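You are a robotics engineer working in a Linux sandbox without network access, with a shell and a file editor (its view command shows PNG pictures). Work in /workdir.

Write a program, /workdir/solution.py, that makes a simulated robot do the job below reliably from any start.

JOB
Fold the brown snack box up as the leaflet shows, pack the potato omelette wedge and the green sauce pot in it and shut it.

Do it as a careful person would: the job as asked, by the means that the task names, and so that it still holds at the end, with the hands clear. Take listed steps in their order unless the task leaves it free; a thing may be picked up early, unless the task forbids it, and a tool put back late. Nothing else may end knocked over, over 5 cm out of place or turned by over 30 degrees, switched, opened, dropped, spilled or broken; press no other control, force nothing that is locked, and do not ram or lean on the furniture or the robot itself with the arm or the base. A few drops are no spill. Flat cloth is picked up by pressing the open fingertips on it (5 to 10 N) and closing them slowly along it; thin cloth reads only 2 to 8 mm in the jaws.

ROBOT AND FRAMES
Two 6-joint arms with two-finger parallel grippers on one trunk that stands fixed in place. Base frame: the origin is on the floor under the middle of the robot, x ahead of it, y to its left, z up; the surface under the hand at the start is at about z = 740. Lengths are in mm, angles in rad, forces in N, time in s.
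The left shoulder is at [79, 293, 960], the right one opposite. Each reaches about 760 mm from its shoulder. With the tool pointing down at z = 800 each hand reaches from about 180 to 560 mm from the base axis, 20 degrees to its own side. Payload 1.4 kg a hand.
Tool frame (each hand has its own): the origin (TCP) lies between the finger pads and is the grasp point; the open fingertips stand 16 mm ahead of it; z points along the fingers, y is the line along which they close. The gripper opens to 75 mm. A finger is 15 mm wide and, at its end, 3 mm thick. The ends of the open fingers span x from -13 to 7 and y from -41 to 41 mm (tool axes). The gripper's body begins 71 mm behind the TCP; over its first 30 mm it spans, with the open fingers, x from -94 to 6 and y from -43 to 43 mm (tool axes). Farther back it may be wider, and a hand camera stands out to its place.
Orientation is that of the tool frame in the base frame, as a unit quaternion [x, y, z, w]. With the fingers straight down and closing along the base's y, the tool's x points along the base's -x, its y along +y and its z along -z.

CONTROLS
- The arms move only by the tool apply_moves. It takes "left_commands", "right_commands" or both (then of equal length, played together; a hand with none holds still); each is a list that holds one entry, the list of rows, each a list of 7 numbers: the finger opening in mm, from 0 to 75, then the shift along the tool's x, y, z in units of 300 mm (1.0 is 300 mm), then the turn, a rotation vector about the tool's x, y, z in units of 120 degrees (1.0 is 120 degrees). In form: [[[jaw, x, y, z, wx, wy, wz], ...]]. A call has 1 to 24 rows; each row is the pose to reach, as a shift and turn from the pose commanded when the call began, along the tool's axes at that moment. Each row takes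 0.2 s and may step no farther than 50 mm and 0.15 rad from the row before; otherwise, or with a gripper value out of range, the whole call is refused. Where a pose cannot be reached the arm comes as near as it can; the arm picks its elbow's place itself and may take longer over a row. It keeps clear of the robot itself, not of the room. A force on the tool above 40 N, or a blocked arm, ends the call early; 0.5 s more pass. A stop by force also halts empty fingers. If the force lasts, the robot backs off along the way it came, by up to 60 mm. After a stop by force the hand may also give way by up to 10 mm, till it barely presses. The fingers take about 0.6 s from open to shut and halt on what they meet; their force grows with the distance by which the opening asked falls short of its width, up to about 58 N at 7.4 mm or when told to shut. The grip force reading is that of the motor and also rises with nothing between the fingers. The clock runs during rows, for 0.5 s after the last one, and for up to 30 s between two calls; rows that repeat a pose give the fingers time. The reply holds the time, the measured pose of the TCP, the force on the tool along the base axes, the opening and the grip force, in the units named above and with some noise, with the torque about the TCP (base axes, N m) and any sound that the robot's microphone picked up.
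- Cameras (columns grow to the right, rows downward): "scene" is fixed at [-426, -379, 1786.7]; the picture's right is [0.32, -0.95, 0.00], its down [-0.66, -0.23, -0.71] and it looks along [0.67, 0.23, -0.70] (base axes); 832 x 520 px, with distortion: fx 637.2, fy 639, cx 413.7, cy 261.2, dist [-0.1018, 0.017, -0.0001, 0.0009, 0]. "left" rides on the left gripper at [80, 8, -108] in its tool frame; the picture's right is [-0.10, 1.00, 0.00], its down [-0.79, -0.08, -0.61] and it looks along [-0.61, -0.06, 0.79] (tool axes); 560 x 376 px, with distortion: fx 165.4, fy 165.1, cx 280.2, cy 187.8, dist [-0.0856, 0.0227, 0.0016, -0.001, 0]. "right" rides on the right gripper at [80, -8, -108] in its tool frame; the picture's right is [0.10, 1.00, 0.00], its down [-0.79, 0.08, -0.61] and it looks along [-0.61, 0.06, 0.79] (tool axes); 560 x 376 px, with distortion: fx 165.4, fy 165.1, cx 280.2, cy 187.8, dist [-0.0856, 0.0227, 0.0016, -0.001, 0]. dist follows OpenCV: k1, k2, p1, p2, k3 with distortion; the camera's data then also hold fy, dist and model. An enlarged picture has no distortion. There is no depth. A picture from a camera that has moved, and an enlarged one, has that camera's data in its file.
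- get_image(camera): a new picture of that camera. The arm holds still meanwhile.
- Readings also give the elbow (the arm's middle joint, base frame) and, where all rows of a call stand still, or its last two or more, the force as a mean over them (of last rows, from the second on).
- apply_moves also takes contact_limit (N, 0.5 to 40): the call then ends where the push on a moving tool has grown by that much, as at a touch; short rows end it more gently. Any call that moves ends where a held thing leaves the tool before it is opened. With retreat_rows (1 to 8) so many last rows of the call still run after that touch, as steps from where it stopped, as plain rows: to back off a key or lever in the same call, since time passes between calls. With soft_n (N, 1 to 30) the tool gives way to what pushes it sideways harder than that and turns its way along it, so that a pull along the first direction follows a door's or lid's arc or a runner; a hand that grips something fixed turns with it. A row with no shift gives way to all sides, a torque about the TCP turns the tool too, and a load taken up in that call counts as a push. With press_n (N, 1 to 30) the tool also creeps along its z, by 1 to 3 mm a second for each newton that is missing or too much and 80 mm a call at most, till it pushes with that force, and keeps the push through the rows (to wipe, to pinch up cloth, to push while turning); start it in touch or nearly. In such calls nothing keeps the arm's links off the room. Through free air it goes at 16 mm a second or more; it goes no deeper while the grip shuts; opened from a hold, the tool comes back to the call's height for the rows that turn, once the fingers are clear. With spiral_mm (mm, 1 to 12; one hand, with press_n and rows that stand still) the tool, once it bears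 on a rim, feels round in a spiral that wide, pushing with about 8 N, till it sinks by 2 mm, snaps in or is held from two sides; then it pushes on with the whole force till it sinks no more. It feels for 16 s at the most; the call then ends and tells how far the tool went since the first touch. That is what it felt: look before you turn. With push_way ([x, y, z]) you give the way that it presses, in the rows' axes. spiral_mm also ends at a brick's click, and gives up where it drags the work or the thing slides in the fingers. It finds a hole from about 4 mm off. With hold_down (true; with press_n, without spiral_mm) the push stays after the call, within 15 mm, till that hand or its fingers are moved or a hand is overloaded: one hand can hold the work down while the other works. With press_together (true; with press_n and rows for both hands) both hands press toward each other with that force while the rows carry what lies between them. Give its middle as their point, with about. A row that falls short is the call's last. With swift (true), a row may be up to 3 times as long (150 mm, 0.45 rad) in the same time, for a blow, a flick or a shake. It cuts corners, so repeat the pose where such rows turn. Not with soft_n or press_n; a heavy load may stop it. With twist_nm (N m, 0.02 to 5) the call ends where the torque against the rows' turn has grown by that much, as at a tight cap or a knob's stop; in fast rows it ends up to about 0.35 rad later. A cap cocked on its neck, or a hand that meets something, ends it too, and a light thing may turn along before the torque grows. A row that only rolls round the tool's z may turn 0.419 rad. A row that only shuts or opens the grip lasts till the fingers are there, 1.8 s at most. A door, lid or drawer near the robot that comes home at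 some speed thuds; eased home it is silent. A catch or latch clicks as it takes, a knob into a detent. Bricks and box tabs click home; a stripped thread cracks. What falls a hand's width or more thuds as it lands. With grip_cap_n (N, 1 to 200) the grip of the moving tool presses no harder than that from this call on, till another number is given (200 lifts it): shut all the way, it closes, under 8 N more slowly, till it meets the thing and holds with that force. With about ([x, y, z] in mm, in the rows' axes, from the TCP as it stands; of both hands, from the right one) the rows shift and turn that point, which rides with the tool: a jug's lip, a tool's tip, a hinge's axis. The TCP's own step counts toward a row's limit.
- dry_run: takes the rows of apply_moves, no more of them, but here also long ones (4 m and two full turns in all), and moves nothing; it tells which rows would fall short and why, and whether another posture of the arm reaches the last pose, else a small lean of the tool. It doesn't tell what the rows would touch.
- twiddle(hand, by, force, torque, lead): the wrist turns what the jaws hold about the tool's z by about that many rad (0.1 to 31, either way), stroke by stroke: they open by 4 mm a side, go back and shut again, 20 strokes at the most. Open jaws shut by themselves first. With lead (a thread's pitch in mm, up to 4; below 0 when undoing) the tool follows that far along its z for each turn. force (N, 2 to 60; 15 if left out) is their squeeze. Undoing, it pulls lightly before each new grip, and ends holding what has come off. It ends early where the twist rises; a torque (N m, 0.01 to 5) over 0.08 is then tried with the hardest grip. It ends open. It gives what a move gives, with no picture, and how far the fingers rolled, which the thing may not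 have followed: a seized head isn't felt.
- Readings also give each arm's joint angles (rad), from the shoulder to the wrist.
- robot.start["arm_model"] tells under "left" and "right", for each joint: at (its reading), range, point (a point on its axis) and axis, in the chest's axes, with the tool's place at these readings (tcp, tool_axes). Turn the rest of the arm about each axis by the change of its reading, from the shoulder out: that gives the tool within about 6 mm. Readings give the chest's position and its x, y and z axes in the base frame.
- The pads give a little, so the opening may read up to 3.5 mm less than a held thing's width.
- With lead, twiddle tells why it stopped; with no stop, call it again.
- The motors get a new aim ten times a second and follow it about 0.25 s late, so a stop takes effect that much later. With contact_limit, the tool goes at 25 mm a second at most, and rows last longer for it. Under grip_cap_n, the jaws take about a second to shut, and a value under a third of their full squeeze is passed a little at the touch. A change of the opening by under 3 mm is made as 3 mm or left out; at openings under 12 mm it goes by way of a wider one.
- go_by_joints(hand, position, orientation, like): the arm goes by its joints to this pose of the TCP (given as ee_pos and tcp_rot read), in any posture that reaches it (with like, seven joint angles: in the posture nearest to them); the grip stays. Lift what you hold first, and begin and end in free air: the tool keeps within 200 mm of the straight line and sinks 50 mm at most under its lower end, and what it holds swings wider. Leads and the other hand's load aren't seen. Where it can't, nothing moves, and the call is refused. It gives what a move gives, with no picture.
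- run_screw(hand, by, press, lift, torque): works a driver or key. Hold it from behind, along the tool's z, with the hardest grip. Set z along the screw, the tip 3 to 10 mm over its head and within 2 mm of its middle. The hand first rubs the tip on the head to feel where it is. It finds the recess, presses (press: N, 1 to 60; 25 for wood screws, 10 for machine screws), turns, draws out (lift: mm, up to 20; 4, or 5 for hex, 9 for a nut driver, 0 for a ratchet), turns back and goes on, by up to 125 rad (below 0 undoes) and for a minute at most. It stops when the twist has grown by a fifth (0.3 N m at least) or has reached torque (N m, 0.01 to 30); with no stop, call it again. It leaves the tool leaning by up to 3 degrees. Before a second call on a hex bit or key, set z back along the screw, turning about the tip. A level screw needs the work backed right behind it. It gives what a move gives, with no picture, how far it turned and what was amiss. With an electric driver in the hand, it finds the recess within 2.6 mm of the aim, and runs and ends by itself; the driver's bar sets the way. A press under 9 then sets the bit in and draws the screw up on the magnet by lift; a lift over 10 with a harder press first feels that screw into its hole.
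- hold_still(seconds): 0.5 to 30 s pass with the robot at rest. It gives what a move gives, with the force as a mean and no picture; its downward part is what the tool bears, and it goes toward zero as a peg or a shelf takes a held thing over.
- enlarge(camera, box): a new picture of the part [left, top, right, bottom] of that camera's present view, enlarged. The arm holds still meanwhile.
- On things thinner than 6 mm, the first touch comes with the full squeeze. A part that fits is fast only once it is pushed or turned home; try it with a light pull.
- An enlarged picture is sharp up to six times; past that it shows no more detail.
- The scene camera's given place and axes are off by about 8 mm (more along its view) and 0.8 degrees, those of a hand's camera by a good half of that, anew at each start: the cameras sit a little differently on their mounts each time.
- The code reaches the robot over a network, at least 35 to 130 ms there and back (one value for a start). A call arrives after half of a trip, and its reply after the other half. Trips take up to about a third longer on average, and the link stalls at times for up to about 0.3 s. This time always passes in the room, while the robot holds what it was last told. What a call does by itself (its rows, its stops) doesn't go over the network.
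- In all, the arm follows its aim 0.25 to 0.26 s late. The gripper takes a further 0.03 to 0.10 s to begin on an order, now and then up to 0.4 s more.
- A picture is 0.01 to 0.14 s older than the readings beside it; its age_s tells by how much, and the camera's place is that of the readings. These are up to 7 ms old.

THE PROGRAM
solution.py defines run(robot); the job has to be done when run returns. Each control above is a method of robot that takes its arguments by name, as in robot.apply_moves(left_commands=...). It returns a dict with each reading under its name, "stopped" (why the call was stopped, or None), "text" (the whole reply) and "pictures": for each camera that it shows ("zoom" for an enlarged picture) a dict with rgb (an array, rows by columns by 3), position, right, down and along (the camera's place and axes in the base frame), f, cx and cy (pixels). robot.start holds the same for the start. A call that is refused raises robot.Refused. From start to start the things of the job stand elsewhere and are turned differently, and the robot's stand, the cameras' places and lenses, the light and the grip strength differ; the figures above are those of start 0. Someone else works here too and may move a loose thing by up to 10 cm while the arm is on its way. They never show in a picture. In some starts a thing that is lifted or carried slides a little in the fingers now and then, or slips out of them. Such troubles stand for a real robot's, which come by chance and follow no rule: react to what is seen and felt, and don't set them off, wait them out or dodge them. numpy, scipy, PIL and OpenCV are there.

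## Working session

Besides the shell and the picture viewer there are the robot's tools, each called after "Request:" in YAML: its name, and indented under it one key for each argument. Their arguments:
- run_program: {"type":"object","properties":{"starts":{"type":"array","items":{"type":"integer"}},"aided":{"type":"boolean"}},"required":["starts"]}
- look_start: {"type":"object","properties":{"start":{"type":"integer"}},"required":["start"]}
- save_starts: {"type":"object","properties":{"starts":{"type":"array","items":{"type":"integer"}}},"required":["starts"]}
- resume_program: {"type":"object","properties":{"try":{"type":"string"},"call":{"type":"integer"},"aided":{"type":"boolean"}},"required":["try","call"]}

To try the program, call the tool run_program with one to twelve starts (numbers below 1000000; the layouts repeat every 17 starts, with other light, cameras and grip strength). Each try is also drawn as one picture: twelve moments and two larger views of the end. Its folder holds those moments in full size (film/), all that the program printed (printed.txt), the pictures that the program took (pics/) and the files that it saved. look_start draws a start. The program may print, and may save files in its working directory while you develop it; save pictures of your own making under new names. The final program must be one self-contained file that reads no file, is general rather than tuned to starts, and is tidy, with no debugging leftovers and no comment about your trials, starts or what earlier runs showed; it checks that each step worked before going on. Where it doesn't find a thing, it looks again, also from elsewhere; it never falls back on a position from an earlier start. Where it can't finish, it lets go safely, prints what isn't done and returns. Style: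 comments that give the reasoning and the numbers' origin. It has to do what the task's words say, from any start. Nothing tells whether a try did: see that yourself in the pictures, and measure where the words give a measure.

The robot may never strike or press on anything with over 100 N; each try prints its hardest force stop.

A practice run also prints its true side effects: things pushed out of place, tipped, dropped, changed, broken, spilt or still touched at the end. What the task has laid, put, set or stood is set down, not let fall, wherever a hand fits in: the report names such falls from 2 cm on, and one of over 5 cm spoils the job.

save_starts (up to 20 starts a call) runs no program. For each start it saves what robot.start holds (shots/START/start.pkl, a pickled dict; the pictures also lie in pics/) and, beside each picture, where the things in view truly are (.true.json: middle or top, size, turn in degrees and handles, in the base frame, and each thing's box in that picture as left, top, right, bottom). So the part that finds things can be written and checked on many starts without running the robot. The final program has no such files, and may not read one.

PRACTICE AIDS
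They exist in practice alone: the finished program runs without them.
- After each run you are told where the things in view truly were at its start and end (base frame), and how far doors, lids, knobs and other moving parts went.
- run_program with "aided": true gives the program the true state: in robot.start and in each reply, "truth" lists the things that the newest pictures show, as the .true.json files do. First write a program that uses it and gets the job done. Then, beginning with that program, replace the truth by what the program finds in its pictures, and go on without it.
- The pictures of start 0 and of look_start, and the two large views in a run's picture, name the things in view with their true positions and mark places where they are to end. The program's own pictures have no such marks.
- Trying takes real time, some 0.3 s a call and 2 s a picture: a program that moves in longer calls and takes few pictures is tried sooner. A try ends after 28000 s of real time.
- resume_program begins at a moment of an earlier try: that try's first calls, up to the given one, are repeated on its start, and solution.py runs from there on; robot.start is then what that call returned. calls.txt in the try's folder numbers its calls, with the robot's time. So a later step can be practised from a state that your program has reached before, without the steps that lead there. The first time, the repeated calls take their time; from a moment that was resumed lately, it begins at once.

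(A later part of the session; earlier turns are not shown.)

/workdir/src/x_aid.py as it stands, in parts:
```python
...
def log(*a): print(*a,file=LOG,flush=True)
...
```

```bash
cd /workdir/src; for f in a_geo.py b_arm.py c_room.py d_eyes.py e_strokes.py; do awk -v f=$f 'length>120 {print f":"NR": "$0}' $f; done; which black yapf autopep8 pyflakes pycodestyle
```

```text
c_room.py:37:     """The room between two arms, given as arm_points; the robot's own check needs 18 mm, as it misreads their places."""
c_room.py:175:         return Plan(score[best], room[best], arm, [lead.T[index[best]]] + [T[best] for T in chosen], lead.tags[index[best]])
c_room.py:211:         detours = [[]] + [[over(arm.aim, *v), over(goal, *v)] for v in ((860,), (930,), (900, .18), (980, .18), (1030,))]
d_eyes.py:226:     good = (drop > .045) & (abs(inner[..., 0] - .03) < .1) & (inner[..., 2] > -1.2) & (outer[..., 2] > inner[..., 2] - .9)
d_eyes.py:230:     profile = (C[rows[:, None], peak[:, None] + np.arange(9)] * ((inner - outer)[rows, peak] * [1, 2, 0])[:, None]).sum(-1)
d_eyes.py:286:             panels, blank, pixels, normals = silhouette(view, view.camera() @ camera(x), dict(zip(CREASES, x[ANGLE_PART])))
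d_eyes.py:296:                 J[:, k] = ((misses(to_camera, points(moved)) if k in ANGLE_PART else misses(camera(moved), P)) - miss) / 1e-5
d_eyes.py:342:                    for columns, spots, weight in (((-135, 0, 133), (-16, -8, 0, 8, 16), 1), ((-200, -68, 66, 198), (-6, 6), -1))
d_eyes.py:344:         pattern += [(u + du, .452 * w, .892 * w, -1) for w in (7, 98, 275) for u in (-135, 0, 133) for du in (-16, -8, 0, 8, 16)]
d_eyes.py:345:         leaflet, score = match(views, by_colour(like_drawing), np.array(pattern), (620, -200), 420, 7, range(-200, 20, 3))
d_eyes.py:355:             counts, depths = np.histogram((grid[..., :2] @ inward).ravel(), inward @ self.box[:2, 3] + np.arange(-400, 40, 4), weights=floor)
d_eyes.py:372:         gauge, yaws, size = (by_colour(like_pot), [0], .8) if name == 'pot' else (self.wedge_gauge, range(0, 360, 3), .95)
d_eyes.py:393:             self.box = match(views, by_colour(like_card), box_pattern(self.angles), (x, y), 130, 8, yaw + np.arange(-40, 41, 5))[0]
e_strokes.py:78:     on_card = np.min([panel_distance(name, np.eye(4), hand_points(COARSE[[0, 4]], T, 90)) for name in NAMES], 0).max(1) < 5
e_strokes.py:83:     """The fingers take a standing wall by its upper half, and leave along themselves when the creases are as last given."""
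e_strokes.py:92:     return Strokes(steps, 32, [states[0]] * 2 + [*states] + [states[-1]] * 2, FRONT_WALL if name == 'front' else (name,), .1 * lean(T))
e_strokes.py:98:     It begins tilted by 2.3 degrees, which shares the push between the fingers. Where it has missed twice, it goes elsewhere.
e_strokes.py:118:     They stick to the card and would ride over the edge as it falls away, so near upright they aim a third of the way down.
e_strokes.py:170:     steps = [(f, np.interp(f, [front, 84], [bend, bend if over else upright])) for f in np.linspace(front, 88 if over else 84, 15)]
e_strokes.py:192:             # An inner wall that is over already would jam on the ears, so the front fingertip alone raises the front wall.
e_strokes.py:216:     tilts = [(inward, sideways, roll) for inward in (12, 19, 26) for sideways in range(-30, 31, 10) for roll in (90, -90)]
e_strokes.py:226:     grips = pose([0, -271, CARD / 2], np.array([axes(Y_WAY, X_WAY * (1 if k < 5 else -1)) @ turn(y=a) for k, a in enumerate(leans)]))
e_strokes.py:247:     return Strokes([shift(T[0], [0, -45, 20]), *T[1:]], 0, states, ('flap', 'lid'), np.mean(up_finger, 0) + .03 * lean(ANY))
e_strokes.py:251:     """The fingers take the lid by a side edge, low down, and lead it until the back wall stands and the lid leans away."""
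e_strokes.py:285:     return pose((rear + front) / 2, axes(np.cross(across, X_WAY), side * X_WAY) @ turn(y=sideways)), norm(front - rear), across
e_strokes.py:295:     return Strokes([T[0] @ pose(-55 * UP), *T, T[-1] @ pose(-55 * UP)], 29, [angles, *states, states[-1]], ('lid', 'flap'),
e_strokes.py:316:     return Strokes(np.swapaxes([path[0] for path in paths], 0, 1), paths[0][1], paths[0][2], ('lid', 'flap') + FRONT_WALL,
e_strokes.py:317:                    [abs(x) / 12 + abs(on_lid - 29) / 2 + abs(sideways) / 10 for x, on_lid, _, _, sideways in options], options)
e_strokes.py:328:         lines = [(FOOTPRINT[name][corner] + turn(z=19 * side + skew) @ [0, 23 * side, 0], 19 * side + skew + roll, abs(skew))
e_strokes.py:332:         # The pads' middle, 3 mm off the tool's axis, crosses that line just under the top: leaning fingers reach well past it.
e_strokes.py:341:     """Shut fingertips dip 7 mm behind a thing and draw it along; with the camera to one side they lean and reach farthest."""
e_strokes.py:345:     R = np.array([turn(z=math.degrees(math.atan2(-way[1], -way[0]))) @ turn(y=-a) @ pointing(90 if k < 6 else -90) for k, a in enumerate(leans)])
e_strokes.py:349:     return Strokes([shift(T, 50 * UP), T, shift(T, way), shift(T, way + 50 * UP)], 0, [angles] * 4, cost=.1 * leans + 40 * slant)which: no black in (/usr/local/sbin:/usr/local/bin:/usr/sbin:/usr/bin:/sbin:/bin)
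which: no yapf in (/usr/local/sbin:/usr/local/bin:/usr/sbin:/usr/bin:/sbin:/bin)
which: no autopep8 in (/usr/local/sbin:/usr/local/bin:/usr/sbin:/usr/bin:/sbin:/bin)
which: no pyflakes in (/usr/local/sbin:/usr/local/bin:/usr/sbin:/usr/bin:/sbin:/bin)
which: no pycodestyle in (/usr/local/sbin:/usr/local/bin:/usr/sbin:/usr/bin:/sbin:/bin)
```

```bash
cd /workdir/src; cat c_room.py
```

```text
# ------------------------------------------------------------------ keeping clear

def fine_hand():
    """The gripper as spheres: x, y, z, radius, and the share of the opening that moves each along y."""
    spheres = []
    # A finger tapers: for each depth behind its tip, its thickness, its far side in x and a count.
    for z, thick, side, count in ((-2, 2.4, -6, 3), (-8, 3.2, -11, 3), (-15, 4.2, -18, 3), (-23, 5.6, -25, 4),
                                  (-32, 7.5, -33, 4), (-43, 11.5, -43, 4), (-56, 17, -58, 4), (-74, 23, -92, 5)):
        spheres += [(x, s * thick / 2, z, thick / 2, s / 2) for s in (1, -1)
                    for x in np.linspace(side + thick / 2, 6 - thick / 2, count)]
    spheres += [(x, y, -97, 14, 0) for x in (-82, -44, -6) for y in (-32, 0, 32)]  # rail
    spheres += [(-44, 0, z, 31, 0) for z in (-125, -155, -190)]  # motor
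    spheres += [(x, 0, -138, 7, 0) for x in (5, 25, 45, 65)] + [(90, 0, -136, 26, 0)]  # camera on its stalk
    return np.array(spheres)


FINE = fine_hand()
FINGERS = FINE[:, 4] != 0
COARSE = np.array([(x, s * y, z, r, s / 2) for s in (1, -1)
                   for x, y, z, r in ((0, 1, -4, 7), (-6, 2, -20, 13), (-15, 4, -38, 21), (-26, 8, -58, 30))]
                  + [(x, y, -88, 25, 0) for x in (-72, -16) for y in (-22, 22)]
                  + [(-44, 0, z, 33, 0) for z in (-125, -155, -190)] + [(45, 0, -138, 15, 0), (90, 0, -136, 26, 0)])
ARM_RADII = np.r_[COARSE[:, 3], 36, 36, 48, 38, 55, 52, 44, 38, 40]  # the hand, then the points of Arm.posture


def hand_points(model, T, jaw):
    jaw = np.broadcast_to(jaw, T.shape[:-2])
    return apply(T, model[:, :3] + np.multiply.outer(jaw, model[:, 4])[..., None] * [0, 1, 0])


def arm_points(arm, T, jaw):
    return np.concatenate([hand_points(COARSE, T, jaw), arm.posture(T)[2]], -2)


def between_arms(X, Y):
    """The room between two arms, given as arm_points; the robot's own check needs 18 mm, as it misreads their places."""
    X, Y, radii = X.astype('f4'), Y.astype('f4'), ARM_RADII.astype('f4')
    squares = (X * X).sum(-1)[..., :, None] + (Y * Y).sum(-1)[..., None, :] - 2 * X @ np.swapaxes(Y, -1, -2)
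    return (np.sqrt(np.maximum(squares, 0)) - radii[:, None] - radii).min((-1, -2)) - 18


def solid_distance(excess):
    """Distance from a solid, given how far points lie beyond each of its square faces."""
    return norm(np.maximum(excess, 0)) + np.minimum(excess.max(-1), 0)


def beam_distance(points):
    """The beam that carries the arms reaches out to x = 166, between z = 793 and 859."""
    return solid_distance(abs(points - [0, 0, 826]) - [166, 465, 33])


def footprint_distance(name, place, points):
    corners = apply(place, FOOTPRINT[name])[:, :2]
    outward = unit((np.roll(corners, -1, 0) - corners)[:, ::-1] * [1, -1])
    return (points[..., :2] @ outward.T - (corners * outward).sum(1)).max(-1)


def box_room(T, jaw, angles, touch=()):
    """The room between hand poses in the box frame and the table or the panels that stand up.

    The fingers may meet the panels named in touch, and their ends may meet whatever lies flat.
    """
    X, radii = hand_points(FINE, T, jaw), FINE[:, 3]
    room = (X[..., 2] - radii)[..., FINE[:, 2] < -20].min(-1) + 2
    for name, frame in panel_frames(angles).items():
        if frame[2, 2] < .97 or abs(frame[2, 3]) > 30:
            use = ~FINGERS if name in touch else slice(None)
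            # A raised lid is a long lever: two degrees of doubt make 6 mm at its flap.
            margin = 7 if name == 'flap' and name not in touch and slope(angles) > 45 else 1
            room = np.minimum(room, (panel_distance(name, frame, X[..., use, :]) - radii[use]).min(-1) - margin)
    return room


def merit(room):
    """Room is welcome up to 15 mm, and a lack of it weighs heavily."""
    return np.minimum(room, 15) + .02 * np.minimum(room, 60) + 4 * np.minimum(room, 0)


def apart_merit(gap):
    return .5 * np.minimum(gap, 25) + 4 * np.minimum(gap, 0)


Plan = collections.namedtuple('Plan', 'merit room arm paths tag')


class Strokes:
    """Alternative paths for one hand in the box frame, given step by step with the creases' angles at each."""

    def __init__(self, steps, jaw, states, touch=(), cost=0, tags=None):
        T = np.stack(steps, 1)
        jaw, cost = np.broadcast_to(jaw, T.shape[1]), np.broadcast_to(cost, len(T))
        keep, room = np.arange(len(T)), np.full(len(T), 99.0)
        for step, angles in enumerate(states):
            room = np.minimum(room, box_room(T[keep, step], jaw[step], angles, touch))
            good = room >= min(-6, room.max())
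            keep, room = keep[good], room[good]
        # Some strokes are tight by their nature; the roomiest of them then counts as having enough.
        room = np.maximum(room, room * 10 / np.clip(room.max(), 1, 10))
        self.T, self.jaw, self.room, self.cost = T[keep], jaw, room, cost[keep]
        self.tags = [None if tags is None else tags[i] for i in keep]


class Planner(Rig):
    """Knows where things stand, and finds ways and strokes that keep clear of them."""

    def __init__(self, robot):
        super().__init__(robot)
        self.box = None
        self.angles = dict.fromkeys(CREASES, 0.0)
        self.things = {}  # name: pose of its underside
        self.leaflet = None  # pose of the middle of its lower edge, y toward its back
        self.edge = None  # the table's near edge: inward normal and offset
        self.variety = 0  # grows while a step keeps failing, so that other strokes get their turn

    def leaflet_distance(self, points):
        """The leaflet is an A3 sheet that leans at 63 degrees on a prop 193 deep."""
        if self.leaflet is None:
            return np.full(points.shape[:-1], 999.0)
        x, y, z = np.moveaxis(apply(inv(self.leaflet), points), -1, 0)
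        profile = np.maximum(np.maximum(.452 * z - .892 * y, .976 * (y - 193) + .217 * z), z - 265)
        return solid_distance(np.stack([profile, abs(x) - 210], -1))

    def inside_edge(self, points):
        return points[..., :2] @ self.edge[0] - self.edge[1]

    def room(self, arm, T, jaw, ignore=()):
        """For each pose, the room left by the robot itself, the leaflet and the loose things."""
        X = arm_points(arm, T, jaw)
        room = (np.minimum(beam_distance(X), self.leaflet_distance(X) - 4) - ARM_RADII).min(-1) - 6
        # The robot refuses to bring fingers, gripper and wrist nearer to its trunk than this.
        P = apply(T, [[0, 0, -16], [-44, 0, -90], [-44, 0, -182]])
        room = np.minimum(room, (P[..., 0] - [206, 246, 240] + np.maximum(P[..., 2] - 950, 0)).min(-1))
        for name, place in self.things.items():
            near = (norm(T[..., :3, 3] - place[:3, 3]) < 220) & (T[..., 2, 3] < TABLE + 80)
            if name not in ignore and near.any():
                P = hand_points(FINE, T[near], np.broadcast_to(jaw, near.shape)[near])
                beyond = np.stack([footprint_distance(name, place, P), P[..., 2] - place[2, 3] - HEIGHT[name]], -1)
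                room[near] = np.minimum(room[near], (solid_distance(beyond) - FINE[:, 3]).min(-1) - 3)
        return room

    def rate(self, arm, strokes, box, ignore=(), count=250):
        """The best choices among strokes for the box at that pose: their indices, room and merit."""
        T = box @ strokes.T
        q, spare, _ = arm.posture(T)
        flips = abs(np.diff(q, axis=1)).max((1, 2), initial=0) > 2.5
        room = np.where(flips, -99, np.minimum(strokes.room, spare.min(1)))
        cost = strokes.cost + np.random.default_rng(self.variety).uniform(0, 4 * self.variety, len(T))
        order = np.argsort(cost - merit(room))[:3 * count]
        T, room = T[order], room[order]
        room = np.minimum(room, self.room(arm, T, strokes.jaw, ignore).min(1))
        # Fingertips that come down to the table's height need the table under them.
        tips = hand_points(COARSE[[0, 4]], T, strokes.jaw)
        room = np.minimum(room, np.where(tips[..., 2] < TABLE + 16, self.inside_edge(tips) - 8, 99).min((1, 2)))
        score = merit(room) - cost[order]
        best = np.argsort(-score)[:count]
        return order[best], room[best], score[best]

    def plan(self, arm, box, lead, *others, ignore=(), effort=4):
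        """Choose from lead for this arm and from each (strokes, steps of lead meanwhile) for the other arm."""
        index, room, score = self.rate(arm, lead, box, ignore, 10 * effort)
        X, chosen, mate = arm_points(arm, box @ lead.T[index], lead.jaw), [], self.other(arm)
        for strokes, meanwhile in others:
            if room.max() < -25:
                return Plan(-999, room.max(), arm, None, None)
            own, own_room, own_score = self.rate(mate, strokes, box, ignore, 120 * effort // strokes.T.shape[1])
            Y = arm_points(mate, box @ strokes.T[own, 1:], strokes.jaw[1:])
            gap = np.array([between_arms(x[meanwhile, None, None], Y).min((0, 2)) for x in X])
            total = own_score + apart_merit(gap)
            pick = total.argmax(1)
            score = score + total.max(1)
            room = np.minimum(room, np.minimum(own_room[pick], gap[np.arange(len(pick)), pick]))
            chosen.append(strokes.T[own[pick]])
        best = score.argmax()
        return Plan(score[best], room[best], arm, [lead.T[index[best]]] + [T[best] for T in chosen], lead.tags[index[best]])

    def choose(self, arm, strokes):
        """The best of the strokes for one arm while the other stays where it is."""
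        index, room, score = self.rate(arm, strokes, self.box)
        gap = self.from_other(arm, self.box @ strokes.T[index], strokes.jaw).min(1)
        best = np.argmax(score + apart_merit(gap))
        if min(room[best], gap[best]) < -8:
            raise Setback(f'the {arm.name} hand has no room')
        return strokes.T[index[best]]

    def from_other(self, arm, T, jaw):
        mate = self.other(arm)
        return between_arms(arm_points(arm, T, jaw), arm_points(mate, mate.aim, mate.jaw))

    def free_room(self, arm, T, jaw):
        """For each pose, the room left by everything, with nothing to be touched."""
        room = np.minimum(self.room(arm, T, jaw), self.from_other(arm, T, jaw))
        if self.box is not None:
            room = np.minimum(room, box_room(inv(self.box) @ T, jaw, self.angles))
        return room

    def raised(self, arm, inward=0, lift=-.1, elbow=1.55, wrist=1.45):
        """A pose given by its joints that has the fingertips above the leaflet's top (z = 1005)."""
        return arm.real(np.array([inward, lift, elbow, wrist, np.pi / 2, 0]), slack=0)[0]

    def go_home(self, arm):
        if distance(arm.aim, self.raised(arm))[0] > 15:
            self.travel(arm, self.raised(arm))

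    def way(self, arm, goal, jaw):
        """A way by the joints to the goal, straight if that is clear, else over and around; and its room."""
        def over(T, z, back=0):
            return shift(T, [*(arm.points[0] - T[:3, 3])[:2] * back, max(z - T[2, 3], 0)])

        home, best = self.raised(arm), None
        detours = [[]] + [[over(arm.aim, *v), over(goal, *v)] for v in ((860,), (930,), (900, .18), (980, .18), (1030,))]
        detours += [[home]] + [[over(arm.aim, *v), home, over(goal, *v)] for v in ((900,), (950, .18), (1030,))]
        for detour in detours:
            corners = arm.posture(np.array([arm.aim, *detour, goal]))[0]
            corners = np.clip(bent(corners, .5), arm.low + .03, arm.high - .03)
            path = []
            for q0, q1 in zip(corners, corners[1:]):
                count = math.ceil(abs((q1 - q0) * [1.6, 1.6, 1.2, 1, 1, 1]).max() / .12 + 1e-6)
                path += [arm.real(q0 + (q1 - q0) * (i + 1) / count, slack=0)[0] for i in range(count)]
            path = np.array(path[:-1] + [goal])
            dip = min(arm.aim[2, 3], goal[2, 3]) - path[:, 2, 3].min()
            room = min(self.free_room(arm, path, max(jaw, arm.jaw)).min(), 25 - dip)
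            if best is None or room > best[1] + 3:
                best = path, room
            if room > 12:
                break
        return best

    def travel(self, arm, goal, jaw=None, pace=1):
        jaw = arm.jaw if jaw is None else jaw
        path, room = self.way(arm, goal, jaw)
        if room < min(-6, self.free_room(arm, arm.aim[None], arm.jaw)[0]):
            raise Setback(f'the {arm.name} hand has no clear way')
        if not arm.anchored:
            self.anchor(arm)
        self.go(arm, [(T, jaw) for T in path], step=60 * pace, twist=.2 * pace)

    def withdraw(self, arm, length=80):
        """Leave the box by the straight way that keeps clearest of it."""
        ways = unit([UP, -arm.aim[:3, 2], UP - arm.aim[:3, 2]]
                    + [[cosd(a), sind(a), rise] for a in range(0, 360, 30) for rise in (.3, 1, 2.5)])
        T = pose(arm.aim[:3, 3] + length * ways[:, None] * np.linspace(.15, 1, 6)[:, None], arm.aim[:3, :3])
        room = np.minimum(self.free_room(arm, T, arm.jaw), arm.posture(T)[1])
        self.go(arm, [T[np.argmax(merit(room).sum(1) + 6 * ways[:, 2]), -1]], hold=0)
```

```bash
cd /workdir; grep '^==' runs/073_start87/log.txt | cut -c1-170 | tail -40; cat src/x_aid.py | head -90
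```

```text
== 0 t0 prepare |  | true 
== 60 t104 lift wall- |  | true 
== 98 t199 lift wall- | wall-=6 | true wall-=6
== 107 t229 fold wall- | wall-=9 | true wall-=10
== 126 t281 lift inner | wall-=91 ear-=-11 | true wall-=90 ear-=-11
== 167 t377 lift wall+ | wall-=90 ear-=-11 inner=16 | true wall-=90 ear-=-11 inner=15
== 187 t431 lift wall+ | wall-=90 ear-=-11 inner=16 | true wall-=90 ear-=-11 inner=15
== 199 t470 lift wall+ | wall+=5 wall-=90 ear-=-11 inner=16 lid=-1 flap=-1 | true wall+=6 wall-=89 ear-=-11 inner=15
== 211 t512 fold wall+ | wall+=23 wall-=90 ear+=1 ear-=-11 inner=16 lid=-1 flap=-1 | true wall+=24 wall-=89 ear-=-11 inner=15
== 231 t568 fold_ear ear+ | wall+=91 wall-=90 ear+=-12 ear-=-12 inner=16 flap=-1 | true wall+=90 wall-=89 ear+=-12 ear-=-11 inner=15
== 252 t624 fold_ear ear- | wall+=89 wall-=89 ear+=97 ear-=-12 top=1 inner=16 | true wall+=88 wall-=89 ear+=95 ear-=-11 inner=15
== 283 t695 fold_front | wall+=89 wall-=88 ear+=97 ear-=100 top=1 inner=16 | true wall+=88 wall-=88 ear+=95 ear-=97 inner=15
== 333 t817 lift flap | wall+=90 wall-=90 ear+=90 ear-=90 front=90 top=88 inner=92 | true wall+=90 wall-=90 ear+=90 ear-=90 front=90 top=94 inner=85
== 351 t863 lift flap | wall+=90 wall-=90 ear+=90 ear-=90 front=90 top=88 inner=92 flap=7 | true wall+=90 wall-=90 ear+=90 ear-=90 front=90 top=94 inner=85 flap=6
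== 361 t891 fold flap | wall+=90 wall-=90 ear+=90 ear-=90 front=91 top=88 inner=92 flap=18 | true wall+=90 wall-=90 ear+=90 ear-=90 front=90 top=94 inner=85 flap=18
== 379 t943 fold flap | wall+=91 wall-=90 ear+=90 ear-=90 front=92 top=88 inner=92 flap=80 | true wall+=90 wall-=90 ear+=90 ear-=90 front=90 top=94 inner=85 flap=103
== 397 t1002 raise_lid | wall+=91 wall-=90 ear+=90 ear-=90 front=92 top=88 inner=92 flap=104 | true wall+=90 wall-=90 ear+=90 ear-=90 front=90 top=94 inner=85 flap=104
== 445 t1147 pack pot | wall+=92 wall-=91 ear+=90 ear-=88 front=92 top=88 inner=92 back=90 lid=-28 flap=96 | true wall+=90 wall-=90 ear+=90 ear-=90 front=90 top=92 inner=
== 466 t1191 pack pot | wall+=93 wall-=91 ear+=89 ear-=88 front=92 top=88 inner=92 back=91 lid=-29 flap=97 | true wall+=90 wall-=90 ear+=90 ear-=90 front=90 top=92 inner=
== 485 t1232 pack pot | wall+=92 wall-=88 ear+=89 ear-=88 front=92 top=88 inner=92 back=91 lid=-28 flap=97 | true wall+=90 wall-=90 ear+=90 ear-=90 front=90 top=92 inner=
== 507 t1267 pack pot | wall+=92 wall-=89 ear+=89 ear-=88 front=92 top=88 inner=92 back=91 lid=-28 flap=97 | true wall+=90 wall-=90 ear+=90 ear-=90 front=90 top=92 inner=
== 507 t1267 pack wedge | wall+=92 wall-=89 ear+=89 ear-=88 front=92 top=88 inner=92 back=91 lid=-28 flap=97 | true wall+=90 wall-=90 ear+=90 ear-=90 front=90 top=92 inne
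== 524 t1297 pack wedge | wall+=92 wall-=89 ear+=88 ear-=88 front=92 top=88 inner=92 back=91 lid=-28 flap=97 | true wall+=90 wall-=90 ear+=90 ear-=90 front=90 top=92 inne
== 544 t1334 pack wedge | wall+=92 wall-=89 ear+=88 ear-=88 front=92 top=88 inner=92 back=91 lid=-28 flap=97 | true wall+=90 wall-=90 ear+=90 ear-=90 front=90 top=92 inne
== 583 t1408 lower_lid | wall+=92 wall-=89 ear+=89 ear-=88 front=92 top=88 inner=92 back=91 lid=-28 flap=97 | true wall+=90 wall-=90 ear+=90 ear-=90 front=90 top=92 inner
== 601 t1451 tuck_flap | wall+=92 wall-=89 ear+=88 ear-=88 front=92 top=88 inner=92 back=89 lid=29 flap=105 | true wall+=90 wall-=90 ear+=90 ear-=90 front=90 top=92 inner
== 613 t1492 press_lid | wall+=92 wall-=88 ear+=88 ear-=88 front=91 top=87 inner=92 back=90 lid=77 flap=106 | true wall+=90 wall-=90 ear+=90 ear-=90 front=90 top=92 inner
== 626 t1518 press_lid | wall+=92 wall-=88 ear+=88 ear-=88 front=90 top=87 inner=92 back=93 lid=84 flap=106 | true wall+=90 wall-=90 ear+=90 ear-=90 front=90 top=92 inner
== 641 t1549 None | wall+=92 wall-=88 ear+=87 ear-=88 front=92 top=87 inner=92 back=91 lid=89 flap=106 | true wall+=90 wall-=90 ear+=90 ear-=90 front=90 top=92 inner=87 b
== 645 t1557 None | wall+=92 wall-=88 ear+=87 ear-=88 front=92 top=87 inner=92 back=91 lid=89 flap=106 | true wall+=90 wall-=90 ear+=90 ear-=90 front=90 top=92 inner=87 b

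# ---- dev hook
import pickle,sys,time,traceback,base64,os
np.set_printoptions(precision=1,suppress=True,linewidth=200)
SHORT={'right ear':'ear-','left ear':'ear+','right side wall':'wall-','left side wall':'wall+','front wall':'front','wall top':'top','inner wall':'inner','back wall':'back','lid':'lid','lid flap':'flap'}
LOG=open('log.txt','w'); REC=[]; CFG=globals().get('CFG',{})
def log(*a): print(*a,file=LOG,flush=True)
def fa(A): return ' '.join(f'{n}={A[n]:.0f}' for n in CREASES if n in A and abs(A[n])>.6)
class Spy:
    def __init__(s,r): s.r=r; s.start=r.start; s.Refused=r.Refused; s.n=0; s.T={}; s.A={}; s.t=0; s.see(r.start)
    def see(s,o):
        s.t=o.get('time',s.t); T={t['name'].replace('brown snack box ','').replace('brown snack ',''):t for t in o.get('truth',[])}; s.T.update(T)
        s.A.update({SHORT[n]:t['now'] for n,t in T.items() if n in SHORT and 'now' in t}); s.last=o
    def __getattr__(s,k):
        def f(**kw):
            s.n+=1; o=getattr(s.r,k)(**kw); s.see(o); h=[l for l in o['text'].split('\n') if 'heard' in l]
            if o.get('stopped') or h: log('   !',s.n,o.get('stopped'),*h)
            if 'out of reach' in o['text']: log('   !',s.n,*[l for l in o['text'].split('\n') if 'out of reach' in l])
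            return o
        return f
    told={}
    def news(s):
        d={n:a for n,a in s.A.items() if abs(a-s.told.get(n,0))>.9}; s.told={**s.told,**d}; return ' '.join(f'{n}={a:.0f}' for n,a in d.items())
    def tbox(s):
        b=s.T.get('box'); return f"[{b['centre'][0]:.0f} {b['centre'][1]:.0f} {(b['yaw']+360)%360-180:.0f} t{b.get('tilt',0):.0f}]" if b else ''
def pack_view(v):
    d=dict(v.__dict__); d['arm']=v.arm.name; d.pop('colours'); return d
def pack_arm(a): return dict(a.__dict__,view=None)
_Job=Job
class Job(_Job):
    def snap(s,arm):
        v=super().snap(arm); v.png=cv2.imencode('.png',s.robot.last['pictures'][arm.name]['rgb'])[1]; v.n=s.robot.n; return v
    def go_together(s,paths,**k):
        super().go_together(paths,**k); f=sys._getframe(1)
        while f.f_code.co_name in('go','move'): f=f.f_back
        if f.f_code.co_name!='travel' and s.box is not None:
            for a in paths: log(f'    {s.robot.n} {f.f_code.co_name}',a.name[0],s.tips_in_box(a).round(),'err',((a.tips()-a.aim)[:3,3]@s.box[:3,:3]).round(),f'jaw {a.opening:.1f}/{a.squeeze:.1f} |' if a.squeeze>.3 else f'jaw {a.opening:.0f} |',s.robot.news(),s.robot.tbox())
    ranges=None
    def measure(s,views,ranges):
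        s.ranges=ranges; s.before=s.state(),s.spread.copy(); r=super().measure(views,ranges); s.ranges=None; return r
    def follow(s,views,*a):
        x,P=s.before if s.ranges is not None else(s.state(),s.spread.copy()); r=super().follow(views,*a); A=s.robot.A
        REC.append(dict(n=s.robot.n,step=s.title,ranges=s.ranges,args=a,x=x,P=P,views=[pack_view(v) for v in views],A=dict(A),T=pickle.loads(pickle.dumps(s.robot.T)),after=s.state(),card=[a.card for a in s.arms],things=dict(s.things),r=r))
        bad={n:f'{s.angles[n]:.0f}/{A[n]:.0f}' for n in A if abs(s.angles[n]-A[n])>4}
        log(f'  {s.robot.n} see',list(s.ranges or[]),len(views),'%d/%d'%tuple(r),flat(s.box),s.robot.tbox(),bad or'',''if A else fa(s.angles))
        if CFG.get('angles'): s.angles={**s.angles,**A}
        return r
    def find_thing(s,name,views,*a):
        r=super().find_thing(name,views,*a); t=[t for n,t in s.robot.T.items() if name in n.split()]
        REC.append(dict(n=s.robot.n,thing=name,args=a,x=s.state(),views=[pack_view(v) for v in views] if len(views)<3 else[],T=t,card=[a.card for a in s.arms],r=r))
        log(f'  {s.robot.n} {name} {r:.2f}',flat(s.things[name]) if name in s.things else None,*[(np.round(q['centre']),round(q['yaw'])) for q in t]); return r
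    title='prepare'
    def next_step(s):
        r=super().next_step(); s.title=r and ' '.join([r[0].__name__,*r[1:]]); log(f'== {s.robot.n} t{s.robot.t:.0f}',s.title,'|',fa(s.angles),'| true',fa(s.robot.A)); s.steps.append(s.title)
        d={k:v for k,v in s.__dict__.items() if k not in('robot','overview','arms')}; d['arms']=[pack_arm(a) for a in s.arms]; d['overview']=[pack_view(v) for v in s.overview]
        pickle.dump(d,open(f'state{s.robot.n}.pkl','wb'))
        if s.title and s.title.startswith(CFG.get('stop','#')): return None
        return r
    def arrange(s,*d):
        t=time.process_time(); p=super().arrange(*d); log(f'  plan {p.arm.name} room {p.room:.0f} cpu {time.process_time()-t:.0f}',*[f'z{P[1,:3,2]}x{P[1,:3,0]}' for P in p.paths]); return p
    def recover(s): log('  RECOVER'); s.steps.append('!'); super().recover()
def unpack_view(d,arms):
    v=View.__new__(View); v.__dict__.update(d); v.arm=arms[d['arm']=='right']; v.colours=colours_of(cv2.imdecode(d['png'],1)); return v
def finish(job):
    job.work()
    for _ in range(3):
        with contextlib.suppress(Setback):
            job.hands_off()
            break
    print('Not done: ' + ', '.join(job.not_done()) if job.not_done() else 'Done.')
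def run(robot):
    r=Spy(robot)
    if 'state' in CFG:
        if not isinstance(CFG['state'],str): CFG['state']=min(['/workdir/runs/%s/state%d.pkl'%x for x in CFG['state']],key=lambda p:sum(norm(a['q']-np.array(robot.start[a['name']+'_joint angles'])[JOINTS]) for a in pickle.load(open(p,'rb'))['arms']))
        d=pickle.load(open(CFG['state'],'rb')); job=Job.__new__(Job); arms=[Arm.__new__(Arm) for _ in HANDS]
        for a,x in zip(arms,d['arms']): a.__dict__.update({'squeeze':0,**x})
        job.__dict__.update({**dict(pressed_home=False,variety=0,missed=[],walls=['wall+','wall-'],prepared=True,set_back=False,unsure={},tries=collections.Counter()),**d},robot=r,arms=arms,overview=[unpack_view(v,arms) for v in d['overview']]); [setattr(v.arm,'view',v) for v in job.overview]; r.n=int(CFG['state'].split('state')[-1][:-4]); r.A=dict(job.angles) if r.T else{}
    else: job=Job(r)
    job.steps=[]
    try: finish(job)
    except Exception: log(traceback.format_exc()); print(traceback.format_exc()[-500:])
    finally:
        pickle.dump(([pack_arm(a) for a in job.arms],REC),open('rec.pkl','wb'))
        print(f't{r.t:.0f} n{r.n}',','.join(str(t).replace('fold_ear','').replace('fold','F').replace('lift','L').replace(' ','') for t in job.steps))
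```

```bash
cd /workdir/src; sed -n 318,349p e_strokes.py; sed -n 355,414p d_eyes.py
```

```text
def grasps(name):
    """Hand poses in a thing's frame, with the fingertips 4 mm above its underside; and the cost of each.

    Between its converging sides the wedge would be squeezed out like a pip. So one pad lies on a side and
    the other on the opposite corner: both then push along one line.
    """
    lines = [(np.zeros(3), roll, 0) for roll in range(0, 360, 15)]
    if name == 'wedge':
        lines = [(FOOTPRINT[name][corner] + turn(z=19 * side + skew) @ [0, 23 * side, 0], 19 * side + skew + roll, abs(skew))
                 for corner, side in ((1, 1), (-1, -1)) for roll in (0, 180) for skew in (0, 7, -7)]
    poses, costs = [], []
    for middle, roll, cost in lines:
        # The pads' middle, 3 mm off the tool's axis, crosses that line just under the top: leaning fingers reach well past it.
        R = level([roll], (0, 15, 28, 36, 44, 50))
        spot = middle + (HEIGHT[name] - 3) * UP + 3 * R[:, :, 0]
        poses.append(pose(spot - R[:, :, 2] * ((spot[:, 2] - 4 - lowest(R)) / R[:, 2, 2])[:, None], R))
        costs.append(cost + .05 * lean(R))
    return np.concatenate(poses), np.concatenate(costs)


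def rakes(name, place, way, angles):
    """Shut fingertips dip 7 mm behind a thing and draw it along; with the camera to one side they lean and reach farthest."""
    line = place[:3, 3] - np.outer(np.arange(60), unit(way))
    depth = footprint_distance(name, place, line)
    edge, leans = np.argmax(depth > 0), np.array([25, 36, 46, 52, 57, 61] * 2)
    R = np.array([turn(z=math.degrees(math.atan2(-way[1], -way[0]))) @ turn(y=-a) @ pointing(90 if k < 6 else -90) for k, a in enumerate(leans)])
    T = above(line[edge] - np.outer(7 * np.tan(np.radians(leans)) + 3, unit(way)), R, HEIGHT[name] - 7)
    # A side that is met at a slant lets the thing slip away sideways.
    slant = 1 - (depth[edge + 5] - depth[edge]) / 5
    return Strokes([shift(T, 50 * UP), T, shift(T, way), shift(T, way + 50 * UP)], 0, [angles] * 4, cost=.1 * leans + 40 * slant)
            counts, depths = np.histogram((grid[..., :2] @ inward).ravel(), inward @ self.box[:2, 3] + np.arange(-400, 40, 4), weights=floor)
            step = np.correlate(counts, [1] * 5 + [-1] * 5)
            if step.max() > best:
                best, self.edge = step.max(), (inward, depths[step.argmax() + 5])

    def wedge_gauge(self, view, points):
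        """The wedge's top is told by its brightness. In shade it is as dark as its sides; there a point counts if both
        ends of the upright through it have the wedge's colour, unless the box is behind, whose shaded card has it too.
        """
        lit, seen = by_colour(like_lit_wedge)(view, points)
        shaded = np.min([by_colour(like_wedge)(view, points - z * UP)[0] for z in (0, HEIGHT['wedge'] - 3)], 0)
        eye, local = (inv(self.box) @ view.camera())[:3, 3], apply(inv(self.box), points).reshape(-1, 3)
        hits = panel_hits(panel_frames(self.angles), eye, local).min(0).reshape(lit.shape)
        return np.where(np.isinf(hits), np.maximum(lit, shaded), lit), seen & (hits > 1)

    def find_thing(self, name, views, middle, reach, base=0):
        """Look for the pot by its green label or for the wedge; base is the height that it stands on."""
        gauge, yaws, size = (by_colour(like_pot), [0], .8) if name == 'pot' else (self.wedge_gauge, range(0, 360, 3), .95)
        cell = 4 if reach > 150 else 1.5
        pattern = outline_pattern([FOOTPRINT[name] * size], base + HEIGHT[name], 8, cell)
        place, score = match(views, gauge, pattern, middle, reach, cell, yaws)
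        self.things.pop(name, None)
        if score > FOUND:
            self.things[name] = shift(place, base * UP)
        return score

    def follow(self, views, shifted=1):
        """Fit the box to new pictures; if its edges are not where they were, search around for it."""
        views = sorted(views, key=lambda view: -len(silhouette(view, self.box, self.angles)[0]))
        self.doubt(BOX_PART, np.multiply([2, 2, .5], shifted))
        before = self.state(), self.spread
        agree, sought = np.sum([self.fit(view) for view in views], 0)
        if agree < .75 * sought:
            first = self.state(), self.spread
            self.set_state(before[0])
            self.spread = before[1].copy()
            self.doubt(BOX_PART, [15, 15, 5])
            x, y, yaw = flat(self.box)
            self.box = match(views, by_colour(like_card), box_pattern(self.angles), (x, y), 130, 8, yaw + np.arange(-40, 41, 5))[0]
            second = np.sum([self.fit(view, (22, 14, 8, 4, 3)) for view in views], 0)
            if second[0] > max(1.15 * agree + 5, .5 * second[1]):
                return second
            # A fit that most edges gainsay would only spoil what is known of the arms.
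            x, self.spread = first if agree > .35 * sought else before
            self.set_state(x)
        return agree, sought

    def scan(self, views, ranges):
        """Try creases at all angles in their ranges, and keep those whose outline is best borne out."""
        def support(trial):
            total = 0
            for view in views:
                _, _, pixels, normals = silhouette(view, self.box, {**self.angles, **trial})
                if len(pixels):
                    offsets, found = find_edges(view, pixels, normals, 5)
                    total += (found * 1.6 / (1 + (offsets / 3) ** 2) - .6).sum()
            return total - .02 * sum(abs(angle - self.angles[name]) for name, angle in trial.items())

        grid = itertools.product(*(np.arange(low, high + 1, 4.0) for low, high in ranges.values()))
        self.angles.update(max((dict(zip(ranges, angles)) for angles in grid), key=support))
```

```bash
cd /workdir; for r in runs/06[237]_* runs/073_*; do echo -n "$(basename $r) "; python - $r <<'E'
import sys,re
cur='';out=[]
for l in open(sys.argv[1]+'/log.txt'):
    if l.startswith('=='):
        cur=' '.join(l.split('|')[0].split()[3:])
        if cur.startswith('pack'): out.append('|'+cur[5:6].upper()+':')
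    if 'release_load' in l:
        w=l.split(); 
        j=float(re.search(r'jaw ([\d.]+)',l)[1])
        if not out or out[-1][0]!=w[2] or last!=int(w[0])-1: out.append(w[2]+('p' if j>58.5 else 'w'))
        last=int(w[0])
    if 'RECOVER' in l: out.append('!')
print(' '.join(out))
E
done
```

```text
062_start18 lp rw ! |P: lp |W: rw
062_start19 lp |P: lp |W: ! |W: lw
062_start20 lp ! ! ! ! ! ! lw |P: lp |W: ! |W: lw
062_start24 lp |P: lp |W: ! |W: lw
062_start26 lp |P: lp |W: rw
062_start28 lp |P: lp |W: rw
062_start31 lp |P: lp |W: rw
062_start38 ! lp ! rw |P: lp |W: ! |W: ! |W:
062_start44 
062_start49 |P: rp |P: lp |W: lw
063_start51 lp |P: lp |W: ! |W: ! |W: ! |W: ! |W: ! |W: ! |W: ! |W: |W: |W:
063_start53 lp lw |P: lp |W: ! |W: lw
063_start54 lp lw |P: lp |W: lw
063_start55 
063_start56 |P: lp |W: rw
063_start57 |P: rp |W: ! |W: lw
063_start58 lp |P: lp |W: lw !
063_start61 |P: lp |W: lw
063_start63 lp |P: lp |W: lw |W: lw
063_start67 lw |P: lp |W: lw
067_start68 lp |P: lp |W: ! rw |W: ! rw |W: ! lw |W: lw !
067_start72 lp rw |P: lp |W: lw
067_start77 lp |P: lp |W: ! |W: lw
067_start81 lw |P: lp |W: lw
073_start85 lp |P: lp |W: rw |W: lw
073_start86 lp rw |P: lp |W: rw
073_start87 lp lw |P: ! |P: lp |P: ! |P: |W: lw |W: lw |W: lw
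073_start88 lp lw |P: lp |W: lw
073_start90 |P: lp |W: rw
073_start91 |P: rp |W: ! |W: lw
073_start94 lp |P: lp |W: ! |W: rw
073_start96 lp |P: lp |W: ! |W: rw
073_start97 lp |P: lp |W: lw
073_start98 lw |P: lp |W: lw
```

```bash
cd /workdir; ./lg runs/073_start87 445 583 150 | grep -E 'pot|wedge|release|RECOV|==' | cut -c1-130 | head -70
```

```text
awk: fatal: cannot open file `/workdir/runs/runs/073_start87/log.txt' for reading: No such file or directory
```

```bash
cd /workdir; ./lg 073_start87 445 583 150 | grep -E 'pot|wedge|release|RECOV|==' | grep -v close_soft | cut -c1-130 | head -70; for r in 91 94 96; do cat runs/073_start$r/printed.txt | cut -c1-100 | grep -v '^t'; done
```

```text
== 445 t1147 pack pot | wall+=92 wall-=91 ear+=90 ear-=88 front=92 top=88 inner=92 back=90 lid=-28 flap=96
 448 pot 0.82 [527.8 234.5 0 ] (array([524., 239., 752]), -136)
 RECOVER
 466 pot 0.67 [528 236 0] (array([524., 239., 752]), -136)
 466 wedge 0.65 [592 284 180] (array([602., 291., 752]), -180)
== 466 t1191 pack pot | wall+=93 wall-=91 ear+=89 ear-=88 front=92 top=88 inner=92 back=91 lid=-29 flap=97
 468 pot 0.84 [526.5 234.5 0 ] (array([524., 239., 752]), -136)
 470 pot 0.76 [526.5 234.5 0 ] (array([524., 239., 752]), -136)
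 480 release_load l [-31 -4 6] err [-4 -1 -1] jaw 62 | [494 -121 -32]
 481 release_load l [-28 -2 104] err [-1 1 -4] jaw 62 | [493 -121 -32]
 485 pot 0.21 None (array([462., -107., 754]), 160)
== 485 t1232 pack pot | wall+=92 wall-=88 ear+=89 ear-=88 front=92 top=88 inner=92 back=91 lid=-28 flap=97
 485 pot 0.67 [528 236 0] (array([462., -107., 754]), 160)
 489 pot 0.09 None (array([462., -107., 754]), 160)
 RECOVER
 507 pot 0.58 [464 -112 0] (array([462., -107., 754]), 160)
 507 wedge 0.64 [592 284 180] (array([602., 291., 752]), -180)
== 507 t1267 pack pot | wall+=92 wall-=89 ear+=89 ear-=88 front=92 top=88 inner=92 back=91 lid=-28 flap=97
== 507 t1267 pack wedge | wall+=92 wall-=89 ear+=89 ear-=88 front=92 top=88 inner=92 back=91 lid=-28 flap=97
 509 wedge 0.87 [596.5 285.5 180 ] (array([602., 291., 752]), -180)
 511 wedge 0.88 [595 285.5 180 ] (array([602., 291., 752]), -180)
 523 release_load l [-214 231 4] err [-5 -3 -2] jaw 55 | [493 -121 -32]
 524 release_load l [-210 235 106] err [-1 2 0] jaw 55 | [493 -121 -32]
== 524 t1297 pack wedge | wall+=92 wall-=89 ear+=88 ear-=88 front=92 top=88 inner=92 back=91 lid=-28 flap=97
 526 wedge 0.83 [444.6 172.9 132 ] (array([450., 168., 752]), 133)
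 528 wedge 0.81 [444.6 171.4 132 ] (array([450., 168., 752]), 133)
 543 release_load l [-207 209 2] err [-3 -0 -1] jaw 54 | [493 -121 -32]
 544 release_load l [-205 210 100] err [-2 0 -3] jaw 54 | [493 -121 -32]
== 544 t1334 pack wedge | wall+=92 wall-=89 ear+=88 ear-=88 front=92 top=88 inner=92 back=91 lid=-28 flap=97
 547 wedge 0.78 [446.5 179.5 -135 ] (array([451., 188., 752]), -134)
 549 wedge 0.75 [448 181 -135] (array([451., 188., 752]), -134)
 577 release_load l [43 -1 6] err [-3 1 -2] jaw 52 | [494 -121 -32]
 578 release_load l [45 -1 101] err [-1 1 -8] jaw 52 | [494 -121 -32]
 583 wedge 0.77 [519.7 -130.4 -57 ] (array([517., -119., 754]), -57)
== 583 t1408 lower_lid | wall+=92 wall-=89 ear+=89 ear-=88 front=92 top=88 inner=92 back=91 lid=-28 flap=97
pack wedge: the wedge had to be drawn nearer first
Done.
pack wedge: the wedge had to be drawn nearer first
Done.
pack wedge: the wedge is not where it was
Done.
```

```bash
cd /workdir/src; cat vt.py; python vt.py 073_start87,485; sed -n 1,110p d_eyes.py
```

```text
# python vt.py run n... : pictures of thing records, zoomed on the thing
exec(open('/workdir/src/ld.py').read())
ims=[]
for spec in sys.argv[1:]:
  run,*ns=spec.split(','); armd,R=records(run)
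  for n in ns:
    for r in R:
      if r['n']==int(n) and 'thing' in r and r['views']:
        j,V=replay(armd,r); v=V[0]; im=cv2.resize(v.rgb[...,::-1],None,fx=3,fy=3,interpolation=cv2.INTER_CUBIC)
        c=(v.pixels(apply(inv(v.camera()),np.array([r['args'][0]],float)))[0]*3).astype(int); x0=int(np.clip(c[0]-260,0,1680-520)); y0=int(np.clip(c[1]-170,0,1128-400))
        o=im[y0:y0+400,x0:x0+520].copy(); cv2.putText(o,f'{run[-2:]}:{n} {r["r"]:.2f}',(4,20),0,.7,(0,255,255),2); ims.append(o)
while len(ims)%3: ims.append(ims[0]*0)
cv2.imwrite('/workdir/v.png',np.vstack([np.hstack(ims[i:i+3]) for i in range(0,len(ims),3)]))

# ------------------------------------------------------------------ pictures

def small(d):
    return pose(d[:3], rot(d[3:]))


def colours_of(rgb):
    """Yellowness, redness and brightness; the first two are ratios of the channels, which shade does not change."""
    red, green, blue = np.moveaxis(np.log(cv2.GaussianBlur(rgb.astype('f4'), (0, 0), .7) + 8), -1, 0)
    return np.dstack([2 * green - red - blue, red - green, green])


class View:
    """One picture of a hand camera, with the posture in which it was taken."""

    def __init__(self, picture, arm, mate):
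        self.arm, self.q, self.slack = arm, arm.q.copy(), arm.slack(arm.q, arm.way)
        told = pose(picture['position'], nearest_rotation([picture[k] for k in ('right', 'down', 'along')]))
        self.mount = inv(arm.nominal(arm.q)[0] @ CAMERA) @ told
        self.focal = np.array([picture['f'], picture.get('fy', picture['f'])])
        self.centre = np.array([picture['cx'], picture['cy']]) - .5
        self.lens = picture.get('dist', np.zeros(5))
        self.size = np.array(picture['rgb'].shape[1::-1])
        self.colours = colours_of(picture['rgb'])
        # Spheres that stand for whatever of the robot may be in the way.
        self.spheres = np.r_[hand_points(FINE, arm.tips(), arm.opening), arm_points(mate, mate.tips(), mate.opening)]
        self.radii = np.r_[FINE[:, 3] + 3, ARM_RADII + 15]

    def moved(self, T):
        """The view that this camera would have with the shut fingertips at that pose."""
        view = copy.copy(self)
        view.q, view.slack = self.arm.posture(T)[0], 0
        view.spheres, view.radii = hand_points(FINE, T, 0), FINE[:, 3] + 6
        return view

    def camera(self, errors=None):
        errors = self.arm.errors if errors is None else errors
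        return self.arm.real(self.q, errors, self.slack)[0] @ CAMERA @ small(errors[6:12]) @ self.mount

    def pixels(self, points):
        """Project points given in the camera's axes."""
        x, y = np.moveaxis(np.clip(points[..., :2] / np.maximum(points[..., 2:], 1e-3), -2.6, 2.6), -1, 0)
        k1, k2, p1, p2, k3 = self.lens
        r = x * x + y * y
        scale = 1 + r * (k1 + r * (k2 + r * k3)) + 2 * (p1 * y + p2 * x)
        return np.stack([x * scale + p2 * r, y * scale + p1 * r], -1) * self.focal + self.centre

    def within(self, pixels, margin=2):
        return ((pixels > margin) & (pixels < self.size - 1 - margin)).all(-1)

    def read(self, pixels):
        return cv2.remap(self.colours, pixels.astype('f4'), None, cv2.INTER_LINEAR, borderMode=cv2.BORDER_REPLICATE)

    def unhidden(self, points):
        """Whether the robot leaves the line of sight to these points free."""
        eye = self.camera()[:3, 3]
        rays, offsets = points - eye, self.spheres - eye
        along, length = unit(rays) @ offsets.T, norm(rays)[..., None]
        hit = (along > 0) & (along < length) & ((offsets ** 2).sum(1) - along ** 2 < self.radii ** 2)
        beam = [eye[0] + rays[..., 0] * np.clip((z - eye[2]) / (rays[..., 2] - 1e-9), 0, 1) for z in (793, 859)]
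        return ~hit[..., norm(offsets) > 55].any(-1) & (np.minimum(*beam) > 176)

    def sample(self, points):
        """The colours at a grid of points in the base frame, and which of them are in sight."""
        local = apply(inv(self.camera()), points)
        pixels = self.pixels(local)
        return self.read(pixels), self.within(pixels) & (local[..., 2] > 20) & self.unhidden(points)


# Each of these turns yellowness and redness, relative to the card's, into 1 for yes and -1 for no.
def like_card(yellow, red, light):
    return 1.8 - np.maximum(abs(yellow) / .03, abs(red) / .05)


def like_drawing(yellow, red, light):
    return (yellow + .06) / .025


def like_floor(yellow, red, light):
    return (red - yellow - .18) / .04


def like_pot(yellow, red, light):
    return np.minimum(yellow - .05, -.2 - red) / .08


def like_wedge(yellow, red, light):
    return np.minimum(np.minimum(yellow + red - .11, red - .03), (light + 1.3) / 3) / .05


def like_lit_wedge(yellow, red, light):
    return np.minimum(like_wedge(yellow, red, light), (light + .55) / .15)


def by_colour(test):
    """A gauge tells for a view and a grid of points how well each passes a test, and which are in sight."""
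    def gauge(view, points):
        colours, seen = view.sample(points)
        return np.clip(test(*np.moveaxis(colours - view.arm.card, -1, 0)), -1, 1), seen
    return gauge


def agreement(views, gauge, points):
    """The gauge's verdict on a grid of points, as a mean over the views that see them; 0 where none does."""
    verdicts, seen = np.swapaxes([gauge(view, points) for view in views], 0, 1)
    return ((verdicts * seen).sum(0) / np.maximum(seen.sum(0), 1)).astype('f4')


def table_grid(middle, reach, cell):
```

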